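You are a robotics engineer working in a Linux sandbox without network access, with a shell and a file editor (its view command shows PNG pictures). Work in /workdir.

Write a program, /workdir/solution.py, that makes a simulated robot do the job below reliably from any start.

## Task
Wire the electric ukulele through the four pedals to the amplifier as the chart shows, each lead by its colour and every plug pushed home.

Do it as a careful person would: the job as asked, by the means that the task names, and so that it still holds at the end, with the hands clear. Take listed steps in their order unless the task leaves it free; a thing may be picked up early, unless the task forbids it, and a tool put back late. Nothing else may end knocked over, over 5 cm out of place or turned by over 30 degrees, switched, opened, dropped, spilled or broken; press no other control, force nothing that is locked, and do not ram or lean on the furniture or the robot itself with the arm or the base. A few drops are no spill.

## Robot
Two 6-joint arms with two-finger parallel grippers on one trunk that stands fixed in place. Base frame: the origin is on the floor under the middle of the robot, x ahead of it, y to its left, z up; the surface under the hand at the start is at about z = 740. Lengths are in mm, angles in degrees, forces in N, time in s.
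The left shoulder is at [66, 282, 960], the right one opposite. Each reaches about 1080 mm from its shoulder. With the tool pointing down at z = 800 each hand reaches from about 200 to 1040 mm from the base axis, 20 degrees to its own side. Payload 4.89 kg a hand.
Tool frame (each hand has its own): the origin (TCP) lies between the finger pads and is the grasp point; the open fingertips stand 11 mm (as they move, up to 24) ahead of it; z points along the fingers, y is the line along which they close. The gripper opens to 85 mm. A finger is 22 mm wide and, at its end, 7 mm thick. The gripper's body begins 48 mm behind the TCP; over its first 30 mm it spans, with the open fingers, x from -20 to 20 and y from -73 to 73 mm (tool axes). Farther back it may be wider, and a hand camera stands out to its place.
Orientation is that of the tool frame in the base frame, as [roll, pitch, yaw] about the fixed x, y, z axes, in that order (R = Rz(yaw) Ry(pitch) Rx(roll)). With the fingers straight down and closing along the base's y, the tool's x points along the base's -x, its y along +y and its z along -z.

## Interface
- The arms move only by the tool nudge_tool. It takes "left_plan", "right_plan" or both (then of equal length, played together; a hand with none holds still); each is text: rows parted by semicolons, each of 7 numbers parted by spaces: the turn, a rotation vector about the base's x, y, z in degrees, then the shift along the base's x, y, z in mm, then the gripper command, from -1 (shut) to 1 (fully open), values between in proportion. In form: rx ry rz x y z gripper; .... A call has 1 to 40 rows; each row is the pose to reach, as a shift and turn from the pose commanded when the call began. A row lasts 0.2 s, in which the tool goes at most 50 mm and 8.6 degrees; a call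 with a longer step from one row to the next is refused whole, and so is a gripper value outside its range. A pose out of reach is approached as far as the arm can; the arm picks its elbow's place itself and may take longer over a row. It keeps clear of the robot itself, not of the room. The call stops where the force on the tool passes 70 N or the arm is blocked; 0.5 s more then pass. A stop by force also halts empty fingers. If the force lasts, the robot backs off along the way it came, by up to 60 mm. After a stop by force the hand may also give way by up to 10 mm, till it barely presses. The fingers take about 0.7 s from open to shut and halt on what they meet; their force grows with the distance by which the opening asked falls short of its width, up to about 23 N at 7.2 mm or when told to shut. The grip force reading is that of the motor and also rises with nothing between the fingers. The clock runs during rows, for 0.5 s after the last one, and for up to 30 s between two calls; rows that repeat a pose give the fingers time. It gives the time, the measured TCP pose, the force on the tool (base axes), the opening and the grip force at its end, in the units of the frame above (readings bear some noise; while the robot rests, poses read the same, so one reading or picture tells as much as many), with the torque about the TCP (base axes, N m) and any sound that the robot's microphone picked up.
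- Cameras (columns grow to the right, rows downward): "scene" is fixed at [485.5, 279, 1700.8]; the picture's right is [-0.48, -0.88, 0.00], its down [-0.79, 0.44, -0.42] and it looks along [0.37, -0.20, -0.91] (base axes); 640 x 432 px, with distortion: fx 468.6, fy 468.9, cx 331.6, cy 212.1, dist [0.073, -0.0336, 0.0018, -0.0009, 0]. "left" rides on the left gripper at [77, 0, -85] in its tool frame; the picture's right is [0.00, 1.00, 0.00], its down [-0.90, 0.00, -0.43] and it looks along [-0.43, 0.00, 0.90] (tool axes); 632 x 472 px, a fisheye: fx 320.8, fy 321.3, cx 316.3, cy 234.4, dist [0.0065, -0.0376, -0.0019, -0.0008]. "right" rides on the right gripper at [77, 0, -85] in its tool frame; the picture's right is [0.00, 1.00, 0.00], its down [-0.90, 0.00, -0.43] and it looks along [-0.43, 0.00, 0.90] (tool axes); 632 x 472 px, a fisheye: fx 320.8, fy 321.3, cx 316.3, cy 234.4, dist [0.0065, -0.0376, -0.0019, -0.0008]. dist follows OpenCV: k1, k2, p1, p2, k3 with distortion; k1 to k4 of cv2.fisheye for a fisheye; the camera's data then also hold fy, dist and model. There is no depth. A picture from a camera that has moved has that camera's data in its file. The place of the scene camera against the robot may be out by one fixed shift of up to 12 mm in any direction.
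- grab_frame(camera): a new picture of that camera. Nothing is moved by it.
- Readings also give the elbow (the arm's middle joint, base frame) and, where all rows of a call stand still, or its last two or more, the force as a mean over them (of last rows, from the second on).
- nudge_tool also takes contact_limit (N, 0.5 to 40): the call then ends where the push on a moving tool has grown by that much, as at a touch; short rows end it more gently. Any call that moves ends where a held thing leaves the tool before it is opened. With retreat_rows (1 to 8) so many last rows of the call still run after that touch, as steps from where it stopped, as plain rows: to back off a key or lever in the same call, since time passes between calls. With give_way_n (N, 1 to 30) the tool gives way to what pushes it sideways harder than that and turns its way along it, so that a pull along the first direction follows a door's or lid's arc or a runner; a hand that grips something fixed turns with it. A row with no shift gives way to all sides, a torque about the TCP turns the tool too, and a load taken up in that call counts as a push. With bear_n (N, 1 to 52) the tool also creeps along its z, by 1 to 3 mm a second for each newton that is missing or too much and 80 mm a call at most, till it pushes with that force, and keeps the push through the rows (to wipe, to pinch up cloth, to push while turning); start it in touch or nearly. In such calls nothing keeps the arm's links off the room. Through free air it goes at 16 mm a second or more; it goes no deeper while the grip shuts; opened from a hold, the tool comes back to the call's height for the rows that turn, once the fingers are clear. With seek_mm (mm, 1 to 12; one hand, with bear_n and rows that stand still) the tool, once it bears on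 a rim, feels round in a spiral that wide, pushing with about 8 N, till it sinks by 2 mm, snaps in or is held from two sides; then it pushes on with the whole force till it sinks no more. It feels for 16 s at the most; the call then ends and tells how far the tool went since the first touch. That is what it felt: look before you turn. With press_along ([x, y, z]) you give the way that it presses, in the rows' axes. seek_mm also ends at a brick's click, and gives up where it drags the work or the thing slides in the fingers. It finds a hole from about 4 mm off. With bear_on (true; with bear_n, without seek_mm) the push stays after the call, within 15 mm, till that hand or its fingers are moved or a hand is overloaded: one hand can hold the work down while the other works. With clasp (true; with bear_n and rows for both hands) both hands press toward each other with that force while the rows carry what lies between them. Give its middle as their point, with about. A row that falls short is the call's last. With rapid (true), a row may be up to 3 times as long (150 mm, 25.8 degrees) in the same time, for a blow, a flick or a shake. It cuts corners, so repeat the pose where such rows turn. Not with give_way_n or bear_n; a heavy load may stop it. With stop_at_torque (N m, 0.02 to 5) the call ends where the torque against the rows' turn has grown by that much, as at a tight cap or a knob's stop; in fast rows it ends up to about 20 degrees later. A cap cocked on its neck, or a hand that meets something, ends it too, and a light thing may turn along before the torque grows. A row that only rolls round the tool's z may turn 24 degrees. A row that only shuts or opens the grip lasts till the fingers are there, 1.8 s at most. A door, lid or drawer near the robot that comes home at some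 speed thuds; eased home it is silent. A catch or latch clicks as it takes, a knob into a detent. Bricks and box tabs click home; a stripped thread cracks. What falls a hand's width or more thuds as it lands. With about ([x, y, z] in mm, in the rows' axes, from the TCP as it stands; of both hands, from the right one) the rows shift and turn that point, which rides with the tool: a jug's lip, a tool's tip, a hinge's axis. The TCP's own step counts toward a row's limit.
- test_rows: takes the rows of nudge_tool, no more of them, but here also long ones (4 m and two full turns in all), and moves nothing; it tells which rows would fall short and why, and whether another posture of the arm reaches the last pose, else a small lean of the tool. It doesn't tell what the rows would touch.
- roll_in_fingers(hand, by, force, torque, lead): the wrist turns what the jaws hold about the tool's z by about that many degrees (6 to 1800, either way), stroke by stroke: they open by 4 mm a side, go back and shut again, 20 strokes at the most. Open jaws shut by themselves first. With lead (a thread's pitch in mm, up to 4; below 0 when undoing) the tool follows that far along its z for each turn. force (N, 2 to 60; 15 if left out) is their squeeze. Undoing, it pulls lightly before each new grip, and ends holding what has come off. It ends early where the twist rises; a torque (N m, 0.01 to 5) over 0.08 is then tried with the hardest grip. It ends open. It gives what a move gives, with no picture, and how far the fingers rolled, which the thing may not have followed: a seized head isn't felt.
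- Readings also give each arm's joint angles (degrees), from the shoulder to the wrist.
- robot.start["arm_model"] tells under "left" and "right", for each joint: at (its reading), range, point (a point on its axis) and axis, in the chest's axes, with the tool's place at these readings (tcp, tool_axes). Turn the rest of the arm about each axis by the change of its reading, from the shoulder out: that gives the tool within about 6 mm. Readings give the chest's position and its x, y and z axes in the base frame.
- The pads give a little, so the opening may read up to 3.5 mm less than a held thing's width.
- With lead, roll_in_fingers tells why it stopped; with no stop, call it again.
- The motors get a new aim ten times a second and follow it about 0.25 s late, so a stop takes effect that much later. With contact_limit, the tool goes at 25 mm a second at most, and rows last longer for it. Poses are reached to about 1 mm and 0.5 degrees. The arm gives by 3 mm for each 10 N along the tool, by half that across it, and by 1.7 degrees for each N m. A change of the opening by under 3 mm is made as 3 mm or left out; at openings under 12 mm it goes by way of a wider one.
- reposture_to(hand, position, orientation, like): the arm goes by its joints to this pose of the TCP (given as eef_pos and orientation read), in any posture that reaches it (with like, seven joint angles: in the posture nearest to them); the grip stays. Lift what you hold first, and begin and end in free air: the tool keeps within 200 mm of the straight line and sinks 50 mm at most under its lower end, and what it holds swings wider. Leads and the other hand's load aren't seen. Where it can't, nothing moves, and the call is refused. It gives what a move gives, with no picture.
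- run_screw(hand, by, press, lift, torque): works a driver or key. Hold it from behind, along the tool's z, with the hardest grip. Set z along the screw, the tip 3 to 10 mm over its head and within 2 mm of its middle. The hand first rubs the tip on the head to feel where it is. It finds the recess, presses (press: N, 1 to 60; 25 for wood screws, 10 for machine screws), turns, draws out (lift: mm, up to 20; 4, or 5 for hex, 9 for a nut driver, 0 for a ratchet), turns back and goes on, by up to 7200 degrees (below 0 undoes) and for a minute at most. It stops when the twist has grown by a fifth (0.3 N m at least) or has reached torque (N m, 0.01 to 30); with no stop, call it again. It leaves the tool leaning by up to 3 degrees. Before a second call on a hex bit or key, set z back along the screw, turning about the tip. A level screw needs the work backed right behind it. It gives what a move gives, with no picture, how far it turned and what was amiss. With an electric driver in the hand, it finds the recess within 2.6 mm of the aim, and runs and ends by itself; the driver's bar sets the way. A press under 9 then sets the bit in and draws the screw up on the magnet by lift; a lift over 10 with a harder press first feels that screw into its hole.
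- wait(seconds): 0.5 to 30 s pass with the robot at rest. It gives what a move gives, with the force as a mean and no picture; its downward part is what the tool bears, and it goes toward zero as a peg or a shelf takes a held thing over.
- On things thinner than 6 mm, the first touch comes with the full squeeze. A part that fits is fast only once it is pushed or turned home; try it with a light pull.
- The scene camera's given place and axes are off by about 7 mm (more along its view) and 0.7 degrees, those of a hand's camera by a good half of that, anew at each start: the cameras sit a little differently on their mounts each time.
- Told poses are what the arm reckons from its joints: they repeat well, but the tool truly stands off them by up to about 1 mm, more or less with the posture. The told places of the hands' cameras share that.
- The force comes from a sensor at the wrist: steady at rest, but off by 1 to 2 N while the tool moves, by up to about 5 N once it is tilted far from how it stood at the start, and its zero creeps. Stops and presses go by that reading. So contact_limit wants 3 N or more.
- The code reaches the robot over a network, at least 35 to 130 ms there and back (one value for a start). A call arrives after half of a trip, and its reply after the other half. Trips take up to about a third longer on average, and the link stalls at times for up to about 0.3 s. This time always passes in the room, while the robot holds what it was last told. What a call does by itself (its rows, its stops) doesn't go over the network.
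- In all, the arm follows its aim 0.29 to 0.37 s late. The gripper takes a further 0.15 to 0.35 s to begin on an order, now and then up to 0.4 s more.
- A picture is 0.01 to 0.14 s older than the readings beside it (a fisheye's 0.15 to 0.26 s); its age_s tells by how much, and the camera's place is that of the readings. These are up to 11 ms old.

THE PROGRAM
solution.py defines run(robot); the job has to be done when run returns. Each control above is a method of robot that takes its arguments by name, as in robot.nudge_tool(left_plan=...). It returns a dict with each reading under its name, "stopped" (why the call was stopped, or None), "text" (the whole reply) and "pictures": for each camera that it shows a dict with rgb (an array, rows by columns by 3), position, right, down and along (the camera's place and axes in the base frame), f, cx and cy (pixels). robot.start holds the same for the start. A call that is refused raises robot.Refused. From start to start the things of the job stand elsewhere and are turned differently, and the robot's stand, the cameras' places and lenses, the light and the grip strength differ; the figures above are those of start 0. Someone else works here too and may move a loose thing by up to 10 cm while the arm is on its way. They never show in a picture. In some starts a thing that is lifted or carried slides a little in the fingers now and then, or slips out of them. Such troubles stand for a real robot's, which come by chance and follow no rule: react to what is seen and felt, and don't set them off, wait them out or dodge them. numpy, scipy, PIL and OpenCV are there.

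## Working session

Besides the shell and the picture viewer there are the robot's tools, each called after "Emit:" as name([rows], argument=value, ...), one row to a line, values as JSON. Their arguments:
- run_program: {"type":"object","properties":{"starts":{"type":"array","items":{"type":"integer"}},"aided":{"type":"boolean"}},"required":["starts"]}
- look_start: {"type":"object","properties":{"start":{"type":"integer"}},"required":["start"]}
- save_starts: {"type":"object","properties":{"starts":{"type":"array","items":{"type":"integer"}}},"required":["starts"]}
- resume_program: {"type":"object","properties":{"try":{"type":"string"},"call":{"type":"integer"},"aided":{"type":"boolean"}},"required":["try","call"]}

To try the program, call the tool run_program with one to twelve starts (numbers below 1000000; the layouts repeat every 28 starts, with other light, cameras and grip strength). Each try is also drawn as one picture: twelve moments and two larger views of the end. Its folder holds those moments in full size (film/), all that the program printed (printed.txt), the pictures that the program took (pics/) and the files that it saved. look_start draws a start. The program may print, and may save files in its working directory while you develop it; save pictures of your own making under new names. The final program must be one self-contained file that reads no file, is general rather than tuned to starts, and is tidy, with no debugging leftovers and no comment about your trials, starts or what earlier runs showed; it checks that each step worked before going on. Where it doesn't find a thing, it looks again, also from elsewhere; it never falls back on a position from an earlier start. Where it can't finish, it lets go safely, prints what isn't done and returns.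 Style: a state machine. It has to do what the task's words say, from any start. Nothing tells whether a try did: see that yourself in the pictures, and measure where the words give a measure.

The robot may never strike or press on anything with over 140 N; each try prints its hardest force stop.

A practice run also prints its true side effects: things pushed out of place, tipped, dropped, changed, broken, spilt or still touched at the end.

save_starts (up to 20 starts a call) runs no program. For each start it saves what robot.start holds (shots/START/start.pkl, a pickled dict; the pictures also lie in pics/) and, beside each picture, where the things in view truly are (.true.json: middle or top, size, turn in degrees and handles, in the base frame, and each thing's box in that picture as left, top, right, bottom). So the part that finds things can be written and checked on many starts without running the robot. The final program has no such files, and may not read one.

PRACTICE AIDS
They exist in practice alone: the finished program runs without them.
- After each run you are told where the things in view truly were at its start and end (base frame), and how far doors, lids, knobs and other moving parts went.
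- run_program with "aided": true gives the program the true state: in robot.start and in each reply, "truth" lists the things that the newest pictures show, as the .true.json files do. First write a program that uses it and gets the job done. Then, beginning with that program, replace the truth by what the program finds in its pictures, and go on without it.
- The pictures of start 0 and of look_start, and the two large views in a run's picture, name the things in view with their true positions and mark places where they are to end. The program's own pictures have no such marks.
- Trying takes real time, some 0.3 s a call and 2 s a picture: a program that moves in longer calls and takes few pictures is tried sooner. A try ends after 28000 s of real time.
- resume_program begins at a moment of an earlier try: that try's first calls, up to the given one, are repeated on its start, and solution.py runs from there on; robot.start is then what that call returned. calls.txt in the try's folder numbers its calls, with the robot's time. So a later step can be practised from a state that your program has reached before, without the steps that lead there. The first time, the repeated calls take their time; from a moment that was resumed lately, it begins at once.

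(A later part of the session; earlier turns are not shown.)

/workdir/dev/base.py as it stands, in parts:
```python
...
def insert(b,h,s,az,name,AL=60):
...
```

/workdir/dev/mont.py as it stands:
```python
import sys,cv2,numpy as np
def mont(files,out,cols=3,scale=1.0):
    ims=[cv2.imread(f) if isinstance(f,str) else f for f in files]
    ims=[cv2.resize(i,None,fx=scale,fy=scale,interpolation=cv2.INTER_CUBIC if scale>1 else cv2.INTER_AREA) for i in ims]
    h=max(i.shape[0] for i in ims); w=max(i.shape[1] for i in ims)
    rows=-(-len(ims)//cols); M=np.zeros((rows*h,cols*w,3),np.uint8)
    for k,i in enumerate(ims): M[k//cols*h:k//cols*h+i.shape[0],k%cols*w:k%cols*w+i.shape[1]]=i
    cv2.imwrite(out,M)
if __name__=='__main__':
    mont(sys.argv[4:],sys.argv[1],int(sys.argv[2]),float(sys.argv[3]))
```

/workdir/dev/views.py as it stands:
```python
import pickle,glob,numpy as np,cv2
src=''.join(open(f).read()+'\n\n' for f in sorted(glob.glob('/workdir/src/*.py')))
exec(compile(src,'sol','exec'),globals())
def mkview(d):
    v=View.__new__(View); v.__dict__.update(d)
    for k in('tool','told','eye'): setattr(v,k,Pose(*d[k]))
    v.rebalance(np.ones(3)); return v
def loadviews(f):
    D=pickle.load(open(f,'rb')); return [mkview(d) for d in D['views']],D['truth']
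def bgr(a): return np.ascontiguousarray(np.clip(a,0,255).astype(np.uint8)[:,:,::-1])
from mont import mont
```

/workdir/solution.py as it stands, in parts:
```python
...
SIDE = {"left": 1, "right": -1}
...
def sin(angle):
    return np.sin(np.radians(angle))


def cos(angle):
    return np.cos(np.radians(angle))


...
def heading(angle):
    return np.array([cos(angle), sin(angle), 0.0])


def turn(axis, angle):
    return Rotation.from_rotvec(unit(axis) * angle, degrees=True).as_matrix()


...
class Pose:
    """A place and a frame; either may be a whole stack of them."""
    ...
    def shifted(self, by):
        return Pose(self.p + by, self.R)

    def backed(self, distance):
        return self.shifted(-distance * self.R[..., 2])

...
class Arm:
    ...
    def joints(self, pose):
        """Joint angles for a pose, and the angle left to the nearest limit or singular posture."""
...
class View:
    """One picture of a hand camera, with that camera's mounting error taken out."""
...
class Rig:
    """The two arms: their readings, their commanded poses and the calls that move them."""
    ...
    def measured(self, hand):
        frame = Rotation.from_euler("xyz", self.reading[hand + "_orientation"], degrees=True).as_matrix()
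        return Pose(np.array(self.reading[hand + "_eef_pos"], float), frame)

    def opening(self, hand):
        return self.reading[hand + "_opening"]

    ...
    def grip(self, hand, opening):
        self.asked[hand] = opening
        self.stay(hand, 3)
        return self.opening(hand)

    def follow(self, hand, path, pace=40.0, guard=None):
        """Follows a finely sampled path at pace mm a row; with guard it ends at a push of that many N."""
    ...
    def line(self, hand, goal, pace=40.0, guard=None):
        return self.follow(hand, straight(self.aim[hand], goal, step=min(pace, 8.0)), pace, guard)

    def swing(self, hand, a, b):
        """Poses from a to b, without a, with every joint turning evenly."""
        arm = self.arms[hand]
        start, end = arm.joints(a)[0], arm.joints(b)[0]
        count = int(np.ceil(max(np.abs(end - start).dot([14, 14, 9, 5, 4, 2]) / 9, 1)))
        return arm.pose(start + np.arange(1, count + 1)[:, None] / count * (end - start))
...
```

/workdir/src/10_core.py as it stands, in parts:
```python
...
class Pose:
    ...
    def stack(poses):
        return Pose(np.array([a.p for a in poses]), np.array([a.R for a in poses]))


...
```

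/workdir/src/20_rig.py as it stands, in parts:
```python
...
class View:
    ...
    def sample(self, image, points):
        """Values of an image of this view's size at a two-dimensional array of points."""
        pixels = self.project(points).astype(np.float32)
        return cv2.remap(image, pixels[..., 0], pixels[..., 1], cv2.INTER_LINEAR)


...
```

View /tmp/a.png

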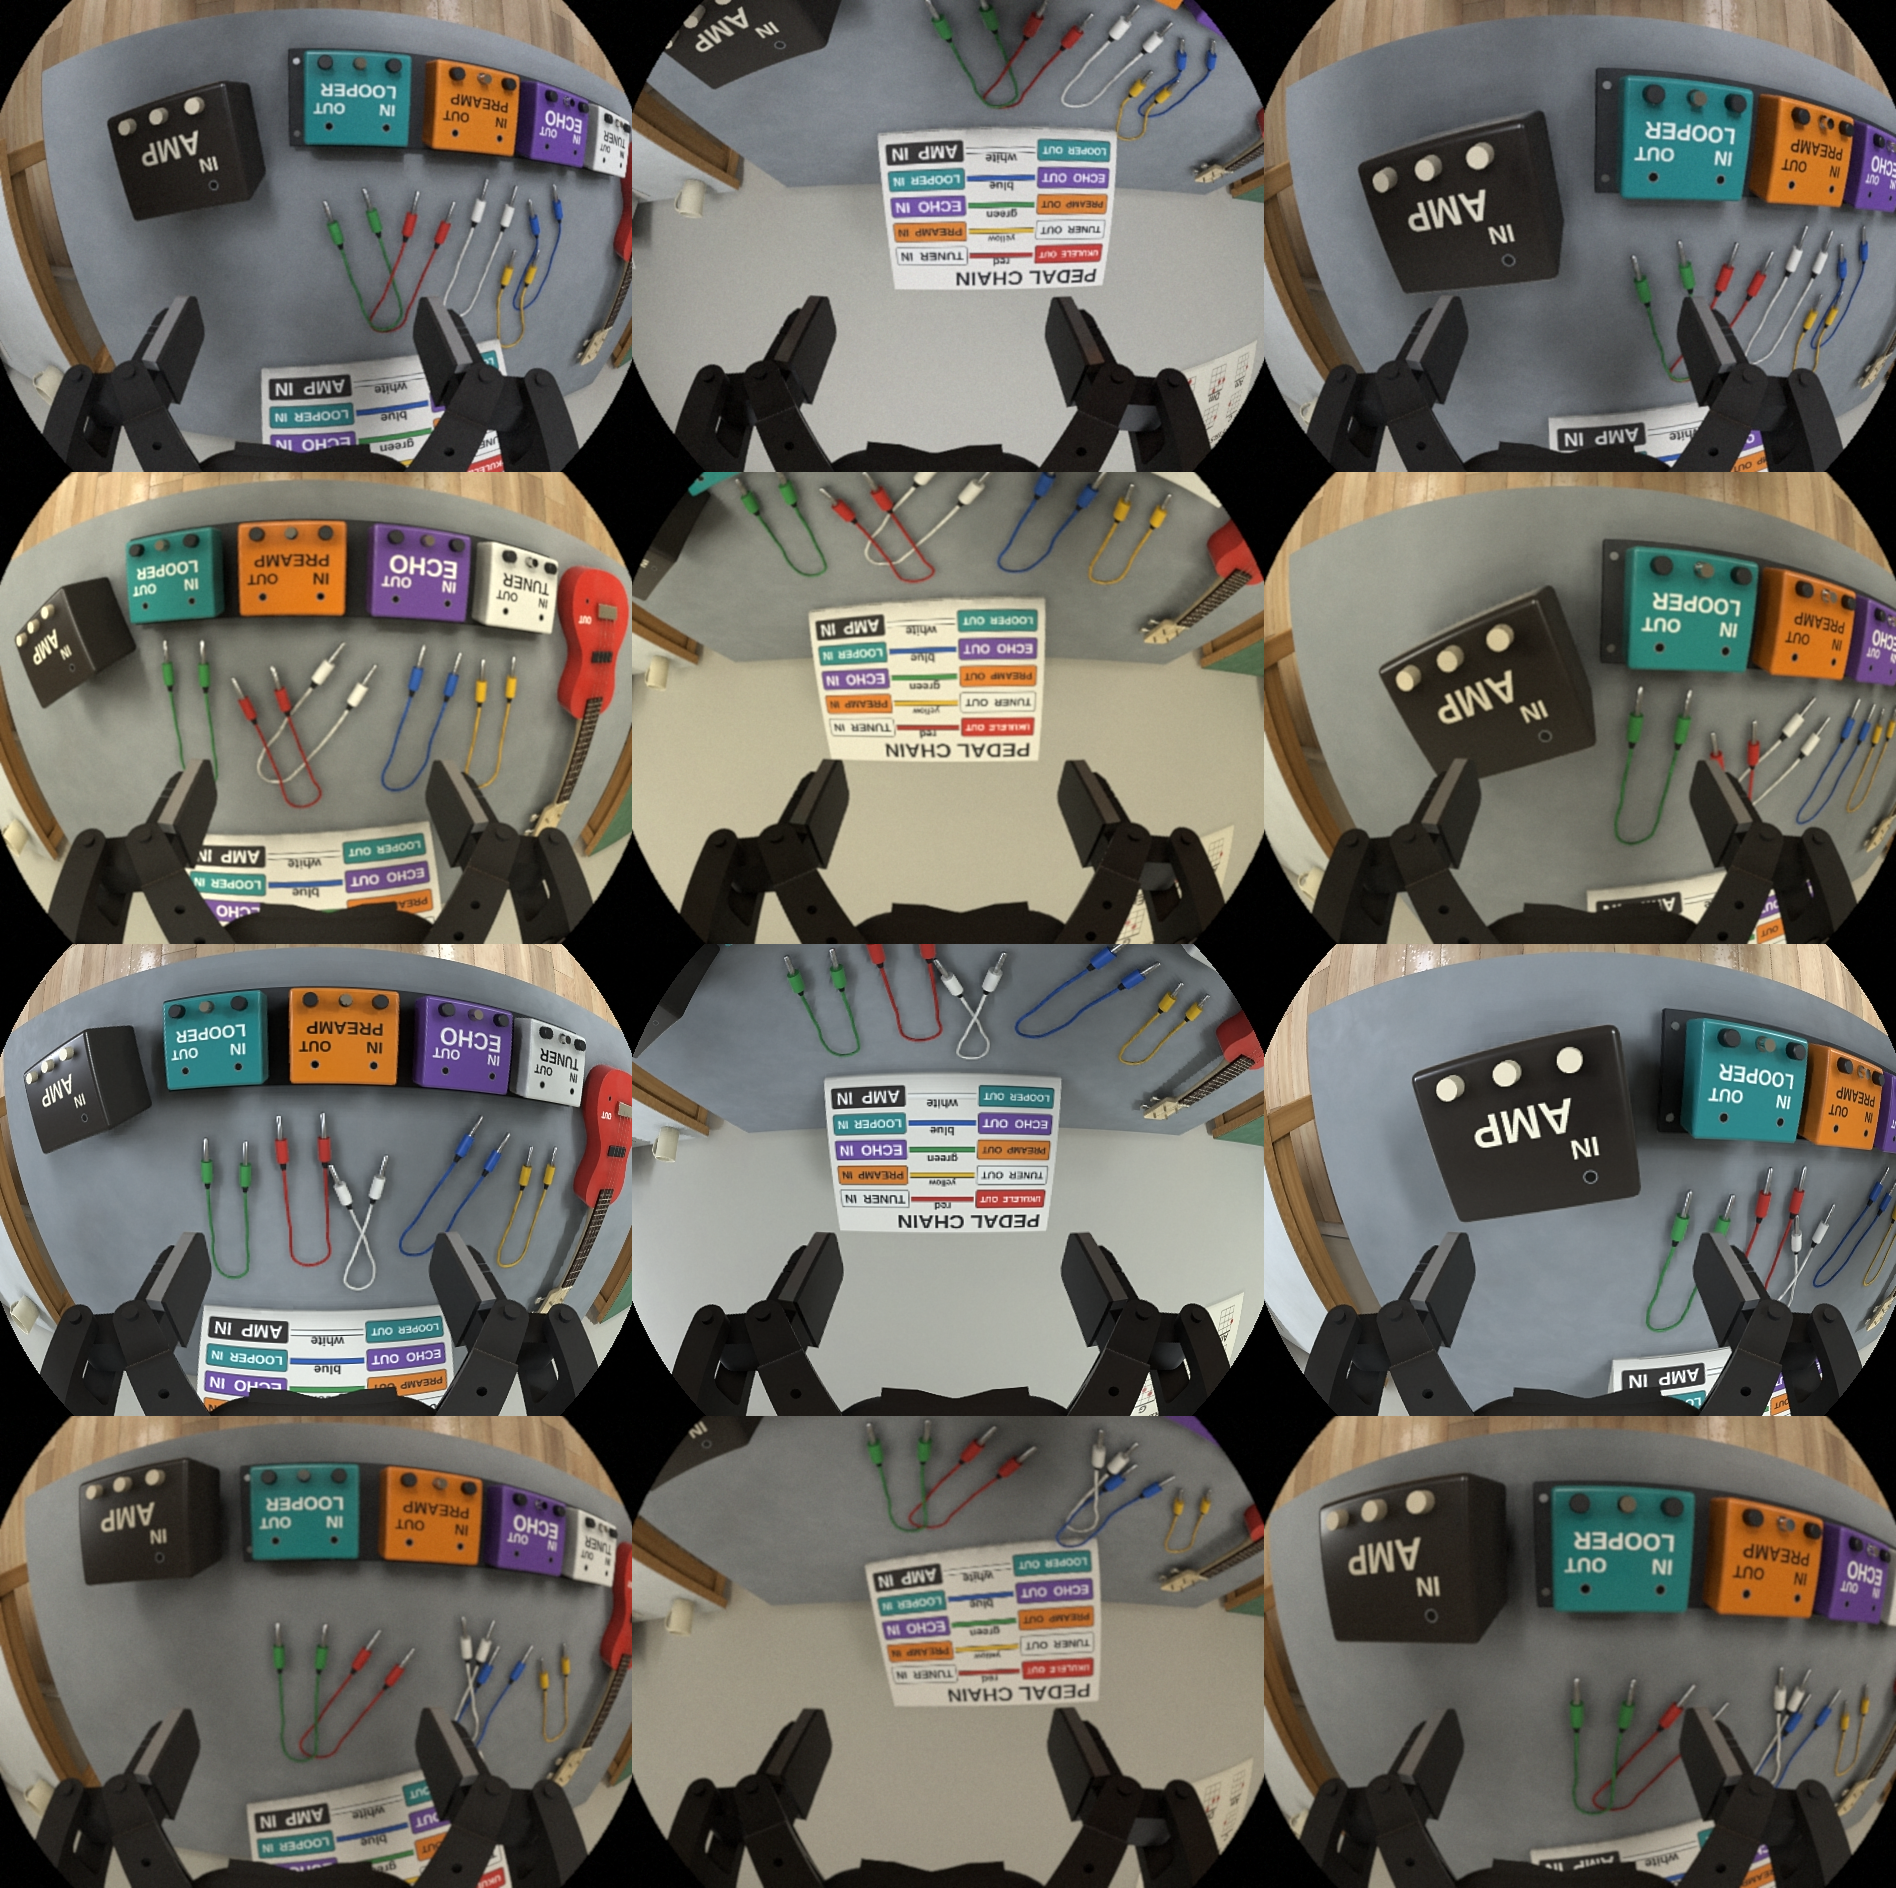

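View /tmp/b.png

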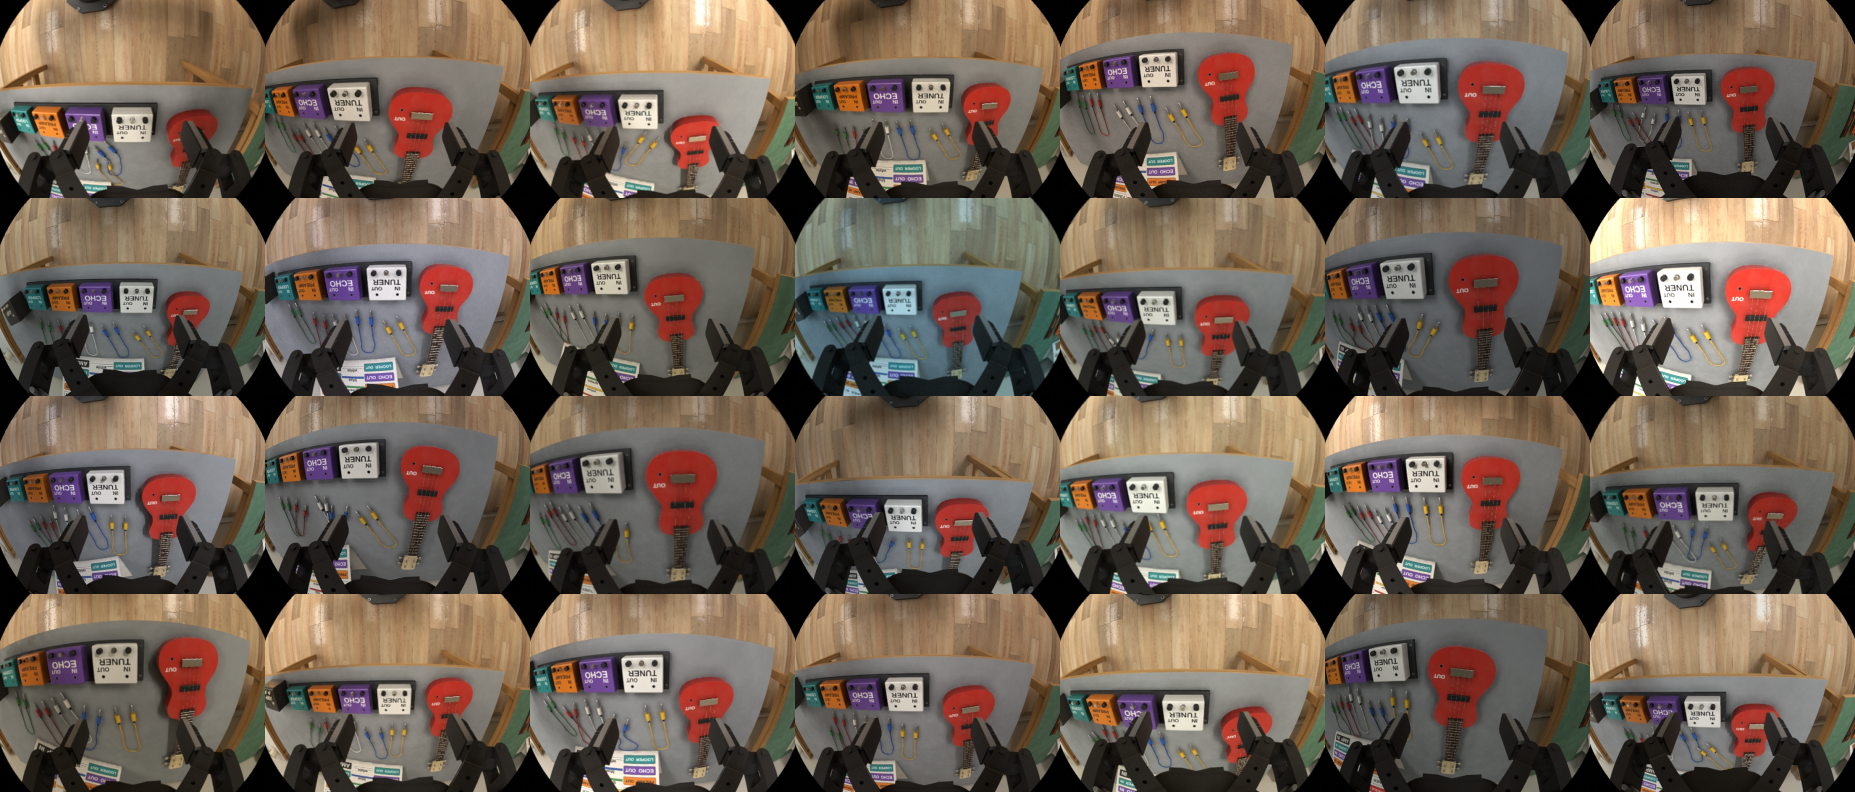

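```bash
cd /workdir && cat > dev/mk.sh <<'EOF'
#!/bin/bash
# mk.sh extra.py... : concatenates src and extras into solution.py
cd /workdir
python3 - "$@" <<'PY'
import sys,glob
parts=[open(f).read().strip('\n') for f in sorted(glob.glob('src/*.py'))+sys.argv[1:]]
open('solution.py','w').write('\n\n\n'.join(parts)+'\n')
PY
python3 -m py_compile solution.py
EOF
chmod +x dev/mk.sh
cat > /tmp/exp2.py <<'EOF'
import pickle
V=[]
def keep(rig,h,tag):
    r=rig.robot.grab_frame(camera=h); v=View(r['pictures'][h],h,rig.measured(h),rig.opening(h),np.zeros(6),np.ones(3))
    d={k:x for k,x in vars(v).items() if k!='rgb'}; d.update({k:(d[k].p,d[k].R) for k in('tool','told','eye')}); d['tag']=tag; d['truth']=r.get('truth'); V.append(d)
    return r
def hung(r,col): return [(t['centre'],t.get('yaw'),t.get('tilt')) for t in r['truth'] if t['name']==col+' plug']
def grasp(c,t,n,al=50):
    z=t*sin(al)-n*cos(al); x=t*cos(al)+n*sin(al)
    return Pose(np.array(c)-15*z,np.c_[x,np.cross(z,x),z])
def run(robot):
    rig=Rig(robot)
    def go(h,P,pace=40):
        q,m=rig.arms[h].joints(P)
        if m<0: print('unreach',h,P.p,q.round()); raise SystemExit
        s=rig.follow(h,rig.swing(h,rig.aim[h],P),pace)
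        if s: print(s)
    col='white'
    r=robot.grab_frame(camera='scene'); c,yaw,_=hung(r,col)[0]; t=heading(yaw-90)
    if t[0]>0: t=-t
    c=np.array(c)-11*t
    R=np.c_[t,np.cross(-Z,t),-Z]; P=Pose(np.array([c[0],c[1],765.]),R)
    rig.asked['left']=35
    go('left',P.shifted(120*Z)); rig.line('left',P,20); print(rig.grip('left',0))
    rig.line('left',P.shifted(150*Z),25)
    hx,hy=850,c[1]
    def hold(h,z,roll):
        zz=heading(-SIDE[h]*35); x=-Z; R=np.c_[x,np.cross(zz,x),zz]
        return Pose(np.array([hx,hy,z]),turn(zz,roll)@R)
    for roll in (90,-90): print(roll,rig.arms['left'].joints(hold('left',1050,roll)),rig.arms['left'].joints(hold('left',1250,roll)))
    go('left',hold('left',1030,-90),25)
    print(hung(robot.grab_frame(camera='scene'),col))
    rig.line('left',hold('left',1170,-90),5)
    rig.line('left',hold('left',1250,-90),10)
    G=grasp([hx,hy,890],-Z,heading(-140))
    rig.asked['right']=50
    for i in range(8):
        r=robot.grab_frame(camera='scene'); print(r.get('time'),hung(r,col)); 
    go('right',G.backed(100))
    for i in range(10):
        r=keep(rig,'right','hang'); print(r.get('time'),hung(r,col))
    keep(rig,'left','holder')
    rig.robot.wait(seconds=10)
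    for i in range(5):
        r=keep(rig,'right','hang'); print(r.get('time'),hung(r,col))
    pickle.dump(dict(views=V,truth=None),open('views.pkl','wb'))
EOF
dev/mk.sh /tmp/exp2.py
```

```text
(no output)
```

Emit:
run_program(starts=[3], aided=true)

```text
start 3: the program ran to its end; ended at 40 s after 35 calls; force stops 0; side effects: white patch a is still touched; picture: runs/010_start3/film.png
truly, at the start (base frame, mm): red lead middle [974.0, 7.0, 743.0]; red plug middle [866.0, 40.0, 747.0], turned -98.0 degrees; red plug middle [858.0, -10.0, 747.0], turned -98.0 degrees; yellow lead middle [945.0, 390.0, 743.0]; yellow plug middle [832.0, 360.0, 747.0], turned -63.0 degrees; yellow plug middle [855.0, 315.0, 747.0], turned -63.0 degrees; green lead middle [977.0, -111.0, 743.0]; green plug middle [869.0, -62.0, 747.0], turned -102.0 degrees; green plug middle [859.0, -112.0, 747.0], turned -102.0 degrees; blue lead middle [937.0, 230.0, 743.0]; blue plug middle [820.0, 239.0, 747.0], turned -82.0 degrees; blue plug middle [827.0, 190.0, 747.0], turned -82.0 degrees; white lead middle [937.0, 116.0, 743.0]; white plug middle [823.0, 145.0, 747.0], turned -92.0 degrees; white plug middle [821.0, 95.0, 747.0], turned -92.0 degrees; practice amplifier middle [691.0, -248.0, 795.0], turned -86.0 degrees
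truly, at the end (base frame, mm): red lead middle [974.0, 7.0, 743.0]; red plug middle [866.0, 40.0, 747.0], turned -98.0 degrees; red plug middle [858.0, -10.0, 747.0], turned -98.0 degrees; yellow lead middle [945.0, 390.0, 743.0]; yellow plug middle [832.0, 360.0, 747.0], turned -63.0 degrees; yellow plug middle [855.0, 315.0, 747.0], turned -63.0 degrees; green lead middle [977.0, -111.0, 743.0]; green plug middle [869.0, -62.0, 747.0], turned -102.0 degrees; green plug middle [859.0, -112.0, 747.0], turned -102.0 degrees; blue lead middle [937.0, 230.0, 743.0]; blue plug middle [820.0, 239.0, 747.0], turned -82.0 degrees; blue plug middle [827.0, 190.0, 747.0], turned -82.0 degrees; white lead middle [898.0, 175.0, 1098.0]; white plug middle [858.0, 126.0, 1250.0], turned -31.0 degrees; white plug middle [911.0, 181.0, 897.0], turned -156.0 degrees; wiring chart middle [1126.0, 85.0, 873.0], turned -84.0 degrees
14.3
90 (array([  0.24881348,  49.61508501,  87.11188102, 226.72696604,
        55.24881348, -90.        ]), np.float64(37.248813476840894)) (array([  0.24881348,  33.74983505,  80.88686669, 204.63670174,
        55.24881348, -90.        ]), np.float64(37.248813476840894))
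-90 (array([  0.24881348,  49.61508501,  87.11188102, 226.72696604,
        55.24881348,  90.        ]), np.float64(37.248813476840894)) (array([  0.24881348,  33.74983505,  80.88686669, 204.63670174,
        55.24881348,  90.        ]), np.float64(37.248813476840894))
[([858.0, 126.0, 1030.0], -43.0, 90), ([920.0, 144.0, 751.0], 160.0, 74)]
None [([858.0, 126.0, 1250.0], -34.0, 90), ([915.0, 184.0, 898.0], -156.0, 3)]
None [([858.0, 126.0, 1250.0], -34.0, 90), ([913.0, 188.0, 898.0], -155.0, 2)]
None [([858.0, 126.0, 1250.0], -33.0, 90), ([912.0, 191.0, 898.0], -155.0, 2)]
None [([858.0, 126.0, 1250.0], -33.0, 90), ([910.0, 193.0, 898.0], -154.0, 2)]
None [([858.0, 126.0, 1250.0], -33.0, 90), ([908.0, 193.0, 898.0], -154.0, 1)]
None [([858.0, 126.0, 1250.0], -33.0, 90), ([907.0, 192.0, 898.0], -154.0, 1)]
None [([858.0, 126.0, 1250.0], -33.0, 90), ([907.0, 190.0, 898.0], -154.0, 1)]
None [([858.0, 126.0, 1250.0], -33.0, 90), ([907.0, 186.0, 897.0], -155.0, 1)]
None [([858.0, 126.0, 1250.0], -32.0, 90), ([910.0, 183.0, 897.0], -155.0, 2)]
None [([858.0, 126.0, 1250.0], -32.0, 90), ([910.0, 183.0, 897.0], -155.0, 2)]
None [([858.0, 126.0, 1250.0], -32.0, 90), ([911.0, 182.0, 897.0], -156.0, 2)]
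None [([858.0, 126.0, 1250.0], -32.0, 90), ([911.0, 182.0, 897.0], -156.0, 2)]
None [([858.0, 126.0, 1250.0], -32.0, 90), ([911.0, 181.0, 897.0], -156.0, 2)]
None [([858.0, 126.0, 1250.0], -32.0, 90), ([911.0, 181.0, 897.0], -156.0, 2)]
None [([858.0, 126.0, 1250.0], -32.0, 90), ([911.0, 181.0, 897.0], -156.0, 3)]
None [([858.0, 126.0, 1250.0], -32.0, 90), ([911.0, 180.0, 897.0], -156.0, 3)]
None [([858.0, 126.0, 1250.0], -32.0, 90), ([911.0, 180.0, 897.0], -156.0, 3)]
None [([858.0, 126.0, 1250.0], -32.0, 90), ([911.0, 181.0, 897.0], -156.0, 3)]
None [([858.0, 126.0, 1250.0], -31.0, 90), ([911.0, 181.0, 897.0], -156.0, 3)]
None [([858.0, 126.0, 1250.0], -31.0, 90), ([911.0, 181.0, 897.0], -156.0, 3)]
None [([858.0, 126.0, 1250.0], -31.0, 90), ([911.0, 181.0, 897.0], -156.0, 3)]
None [([858.0, 126.0, 1250.0], -31.0, 90), ([911.0, 181.0, 897.0], -156.0, 3)]
None [([858.0, 126.0, 1250.0], -31.0, 90), ([911.0, 181.0, 897.0], -156.0, 3)]
```

```bash
cd /workdir/dev && python3 -c "
from views import *
V,T=loadviews('../runs/010_start3/views.pkl')
import glob
f=sorted(glob.glob('../runs/010_start3/pics/*scene.png'))
mont([bgr(V[0].raw),bgr(V[10].raw),f[2],f[-1]],'/tmp/a.png',2,1.4)
"; cat ../runs/010_start3/calls.txt | cut -c1-100 | head -40
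```

```text
1 0.1 s grab_frame
2 3.0 s nudge_tool
3 5.8 s nudge_tool
4 7.7 s nudge_tool
5 10.2 s nudge_tool
6 14.6 s nudge_tool
7 14.6 s grab_frame
8 21.4 s nudge_tool
9 24.5 s nudge_tool
10 24.6 s grab_frame
11 24.6 s grab_frame
12 24.7 s grab_frame
13 24.8 s grab_frame
14 24.8 s grab_frame
15 24.9 s grab_frame
16 25.0 s grab_frame
17 25.0 s grab_frame
18 28.2 s nudge_tool
19 28.2 s grab_frame
20 28.3 s grab_frame
21 28.4 s grab_frame
22 28.4 s grab_frame
23 28.5 s grab_frame
24 28.6 s grab_frame
25 28.6 s grab_frame
26 28.7 s grab_frame
27 28.8 s grab_frame
28 28.8 s grab_frame
29 28.9 s grab_frame
30 39.5 s wait
31 39.5 s grab_frame
32 39.6 s grab_frame
33 39.6 s grab_frame
34 39.7 s grab_frame
35 39.8 s grab_frame
```

View /tmp/a.png

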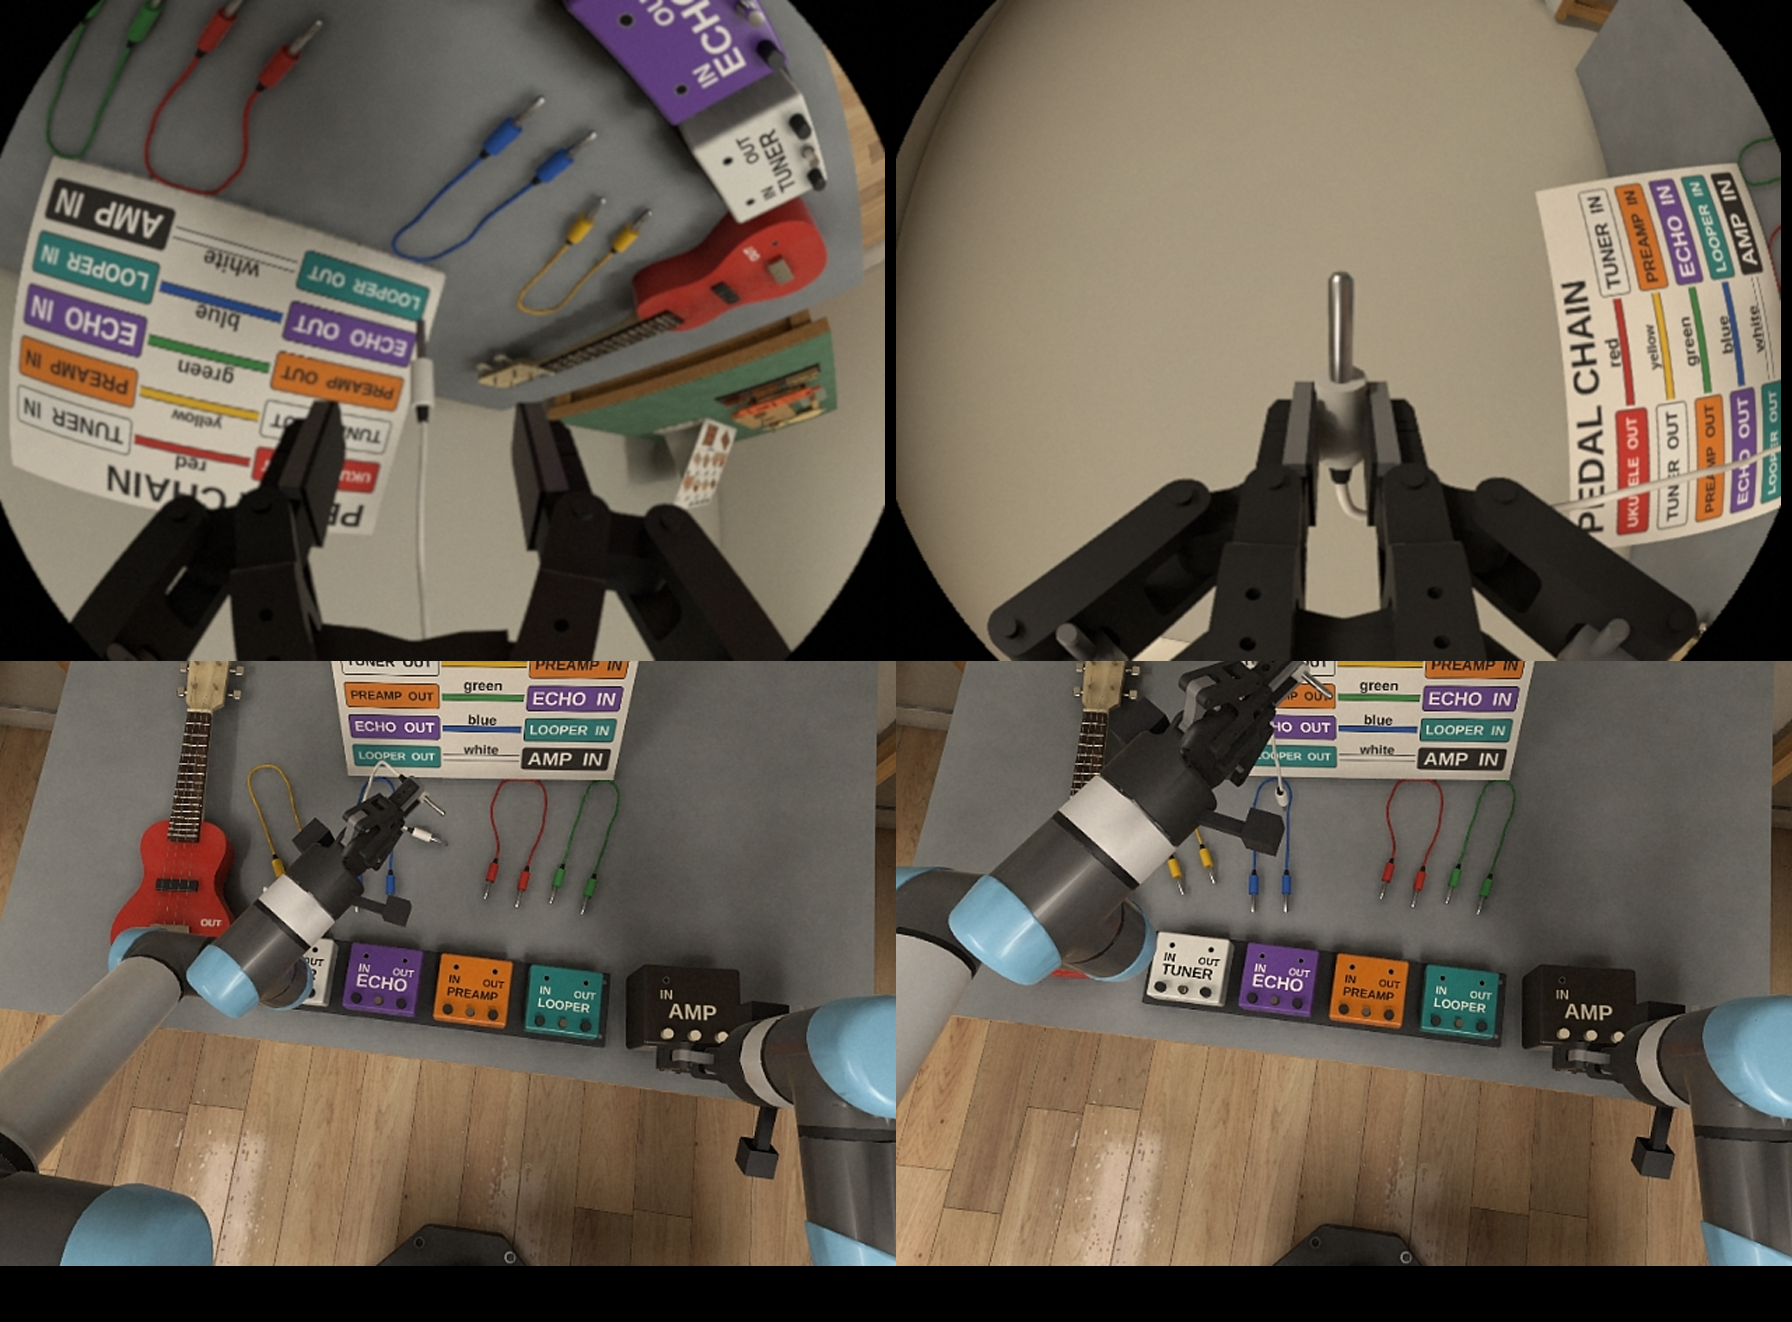

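```bash
cd /workdir
dev/mk.sh /tmp/exp.py
```

```text
(no output)
```

Emit:
run_program(starts=[10,12,13,26], aided=true)

```text
start 10: the program ran to its end; ended at 72 s after 46 calls; force stops 0; side effects: none; picture: runs/011_start10/film.png
truly, at the start (base frame, mm): red lead middle [972.0, -52.0, 743.0]; red plug middle [855.0, -66.0, 747.0], turned -74.0 degrees; red plug middle [872.0, -114.0, 747.0], turned -69.0 degrees; yellow lead middle [1009.0, 247.0, 743.0]; yellow plug middle [893.0, 234.0, 747.0], turned -71.0 degrees; yellow plug middle [909.0, 186.0, 747.0], turned -71.0 degrees; green lead middle [1006.0, -163.0, 743.0]; green plug middle [889.0, -172.0, 747.0], turned -74.0 degrees; green plug middle [903.0, -220.0, 747.0], turned -74.0 degrees; blue lead middle [1009.0, 126.0, 743.0]; blue plug middle [892.0, 126.0, 747.0], turned -77.0 degrees; blue plug middle [903.0, 77.0, 747.0], turned -77.0 degrees; white lead middle [965.0, 22.0, 743.0]; white plug middle [848.0, 39.0, 747.0], turned -89.0 degrees; white plug middle [852.0, -11.0, 747.0], turned -83.0 degrees; practice amplifier middle [773.0, -356.0, 795.0], turned -75.0 degrees
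truly, at the end (base frame, mm): red lead middle [972.0, -52.0, 743.0]; red plug middle [855.0, -66.0, 747.0], turned -74.0 degrees; red plug middle [872.0, -114.0, 747.0], turned -69.0 degrees; yellow lead middle [1009.0, 247.0, 743.0]; yellow plug middle [893.0, 234.0, 747.0], turned -71.0 degrees; yellow plug middle [909.0, 186.0, 747.0], turned -71.0 degrees; green lead middle [1006.0, -163.0, 743.0]; green plug middle [889.0, -172.0, 747.0], turned -74.0 degrees; green plug middle [903.0, -220.0, 747.0], turned -74.0 degrees; blue lead middle [1009.0, 126.0, 743.0]; blue plug middle [892.0, 126.0, 747.0], turned -77.0 degrees; blue plug middle [903.0, 77.0, 747.0], turned -77.0 degrees; white lead middle [965.0, 22.0, 743.0]; white plug middle [848.0, 39.0, 747.0], turned -89.0 degrees; white plug middle [852.0, -11.0, 747.0], turned -83.0 degrees; practice amplifier middle [773.0, -356.0, 795.0], turned -75.0 degrees

start 12: the program ran to its end; ended at 72 s after 46 calls; force stops 0; side effects: none; picture: runs/011_start12/film.png
truly, at the start (base frame, mm): red lead middle [974.0, -86.0, 743.0]; red plug middle [875.0, -50.0, 747.0], turned -96.0 degrees; red plug middle [870.0, -100.0, 747.0], turned -96.0 degrees; yellow lead middle [947.0, 191.0, 743.0]; yellow plug middle [858.0, 266.0, 747.0], turned -119.0 degrees; yellow plug middle [832.0, 222.0, 747.0], turned -112.0 degrees; green lead middle [955.0, -200.0, 744.0]; green plug middle [853.0, -178.0, 747.0], turned -102.0 degrees; green plug middle [842.0, -227.0, 747.0], turned -102.0 degrees; blue lead middle [921.0, 110.0, 743.0]; blue plug middle [805.0, 126.0, 747.0], turned -81.0 degrees; blue plug middle [807.0, 76.0, 747.0], turned -86.0 degrees; white lead middle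 [927.0, 10.0, 743.0]; white plug middle [812.0, 35.0, 747.0], turned -90.0 degrees; white plug middle [812.0, -15.0, 747.0], turned -90.0 degrees; practice amplifier middle [681.0, -368.0, 795.0], turned -90.0 degrees
truly, at the end (base frame, mm): red lead middle [974.0, -86.0, 743.0]; red plug middle [875.0, -50.0, 747.0], turned -96.0 degrees; red plug middle [870.0, -100.0, 747.0], turned -96.0 degrees; yellow lead middle [947.0, 191.0, 743.0]; yellow plug middle [858.0, 266.0, 747.0], turned -119.0 degrees; yellow plug middle [832.0, 222.0, 747.0], turned -112.0 degrees; green lead middle [955.0, -200.0, 744.0]; green plug middle [853.0, -178.0, 747.0], turned -102.0 degrees; green plug middle [842.0, -227.0, 747.0], turned -102.0 degrees; blue lead middle [921.0, 110.0, 743.0]; blue plug middle [805.0, 126.0, 747.0], turned -81.0 degrees; blue plug middle [807.0, 76.0, 747.0], turned -86.0 degrees; white lead middle [927.0, 10.0, 743.0]; white plug middle [812.0, 35.0, 747.0], turned -90.0 degrees; white plug middle [812.0, -15.0, 747.0], turned -90.0 degrees; practice amplifier middle [681.0, -368.0, 795.0], turned -90.0 degrees

start 13: the program ran to its end; ended at 73 s after 46 calls; force stops 0; side effects: none; picture: runs/011_start13/film.png
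truly, at the start (base frame, mm): red lead middle [932.0, -52.0, 744.0]; red plug middle [816.0, -23.0, 747.0], turned -92.0 degrees; red plug middle [817.0, -72.0, 747.0], turned -90.0 degrees; yellow lead middle [962.0, 319.0, 743.0]; yellow plug middle [846.0, 303.0, 747.0], turned -70.0 degrees; yellow plug middle [863.0, 256.0, 747.0], turned -70.0 degrees; green lead middle [940.0, -113.0, 744.0]; green plug middle [824.0, -120.0, 747.0], turned -77.0 degrees; green plug middle [835.0, -170.0, 747.0], turned -73.0 degrees; blue lead middle [939.0, 195.0, 743.0]; blue plug middle [822.0, 186.0, 747.0], turned -73.0 degrees; blue plug middle [836.0, 138.0, 747.0], turned -73.0 degrees; white lead middle [934.0, 29.0, 743.0]; white plug middle [827.0, 79.0, 747.0], turned -103.0 degrees; white plug middle [816.0, 30.0, 747.0], turned -103.0 degrees; practice amplifier middle [688.0, -313.0, 795.0], turned -97.0 degrees
truly, at the end (base frame, mm): red lead middle [932.0, -52.0, 744.0]; red plug middle [816.0, -23.0, 747.0], turned -92.0 degrees; red plug middle [817.0, -72.0, 747.0], turned -90.0 degrees; yellow lead middle [962.0, 319.0, 743.0]; yellow plug middle [846.0, 303.0, 747.0], turned -70.0 degrees; yellow plug middle [863.0, 256.0, 747.0], turned -70.0 degrees; green lead middle [940.0, -113.0, 744.0]; green plug middle [824.0, -120.0, 747.0], turned -77.0 degrees; green plug middle [835.0, -170.0, 747.0], turned -73.0 degrees; blue lead middle [939.0, 195.0, 743.0]; blue plug middle [822.0, 186.0, 747.0], turned -73.0 degrees; blue plug middle [836.0, 138.0, 747.0], turned -73.0 degrees; white lead middle [934.0, 29.0, 743.0]; white plug middle [827.0, 79.0, 747.0], turned -103.0 degrees; white plug middle [816.0, 30.0, 747.0], turned -103.0 degrees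; practice amplifier middle [688.0, -313.0, 795.0], turned -97.0 degrees

start 26: the program ran to its end; ended at 72 s after 46 calls; force stops 0; side effects: none; picture: runs/011_start26/film.png
truly, at the start (base frame, mm): red lead middle [948.0, -92.0, 743.0]; red plug middle [835.0, -59.0, 747.0], turned -94.0 degrees; red plug middle [831.0, -109.0, 747.0], turned -94.0 degrees; yellow lead middle [922.0, 189.0, 743.0]; yellow plug middle [812.0, 230.0, 747.0], turned -98.0 degrees; yellow plug middle [805.0, 181.0, 747.0], turned -98.0 degrees; green lead middle [968.0, -189.0, 743.0]; green plug middle [859.0, -163.0, 747.0], turned -90.0 degrees; green plug middle [859.0, -213.0, 747.0], turned -90.0 degrees; blue lead middle [963.0, 105.0, 743.0]; blue plug middle [849.0, 123.0, 747.0], turned -89.0 degrees; blue plug middle [849.0, 73.0, 747.0], turned -89.0 degrees; white lead middle [912.0, -13.0, 743.0]; white plug middle [802.0, 29.0, 747.0], turned -99.0 degrees; white plug middle [794.0, -21.0, 747.0], turned -99.0 degrees; electric ukulele middle [919.0, 374.0, 763.0], turned 173.0 degrees
truly, at the end (base frame, mm): red lead middle [948.0, -92.0, 743.0]; red plug middle [835.0, -59.0, 747.0], turned -94.0 degrees; red plug middle [831.0, -109.0, 747.0], turned -94.0 degrees; yellow lead middle [922.0, 189.0, 743.0]; yellow plug middle [812.0, 230.0, 747.0], turned -98.0 degrees; yellow plug middle [805.0, 181.0, 747.0], turned -98.0 degrees; green lead middle [968.0, -189.0, 743.0]; green plug middle [859.0, -163.0, 747.0], turned -90.0 degrees; green plug middle [859.0, -213.0, 747.0], turned -90.0 degrees; blue lead middle [963.0, 105.0, 743.0]; blue plug middle [849.0, 123.0, 747.0], turned -89.0 degrees; blue plug middle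 [849.0, 73.0, 747.0], turned -89.0 degrees; white lead middle [912.0, -13.0, 743.0]; white plug middle [802.0, 29.0, 747.0], turned -99.0 degrees; white plug middle [794.0, -21.0, 747.0], turned -99.0 degrees; practice amplifier middle [663.0, -370.0, 795.0], turned -84.0 degrees
```

```bash
cd /workdir/dev && cat >> views.py <<'EOF'
def top(v,x0,x1,y0,y1,z,k,img=None):
    xs=np.arange(x1,x0,-1/k); ys=np.arange(y1,y0,-1/k)
    P=np.stack(np.broadcast_arrays(xs[:,None],ys[None,:],z),-1)
    return v.sample(v.rgb if img is None else img,P)
SETS=[f'../runs/009_start{s}/views.pkl' for s in (28,34,39,43)]+[f'../runs/011_start{s}/views.pkl' for s in (10,12,13,26)]
EOF
python3 -c "
from views import *
ims=[]
for f in SETS[4:]:
    V,T=loadviews(f)
    ims+=[bgr(V[i].raw) for i in (2,12,13)]
mont(ims,'/tmp/a.png',3,0.9)
"
```

```text
(no output)
```

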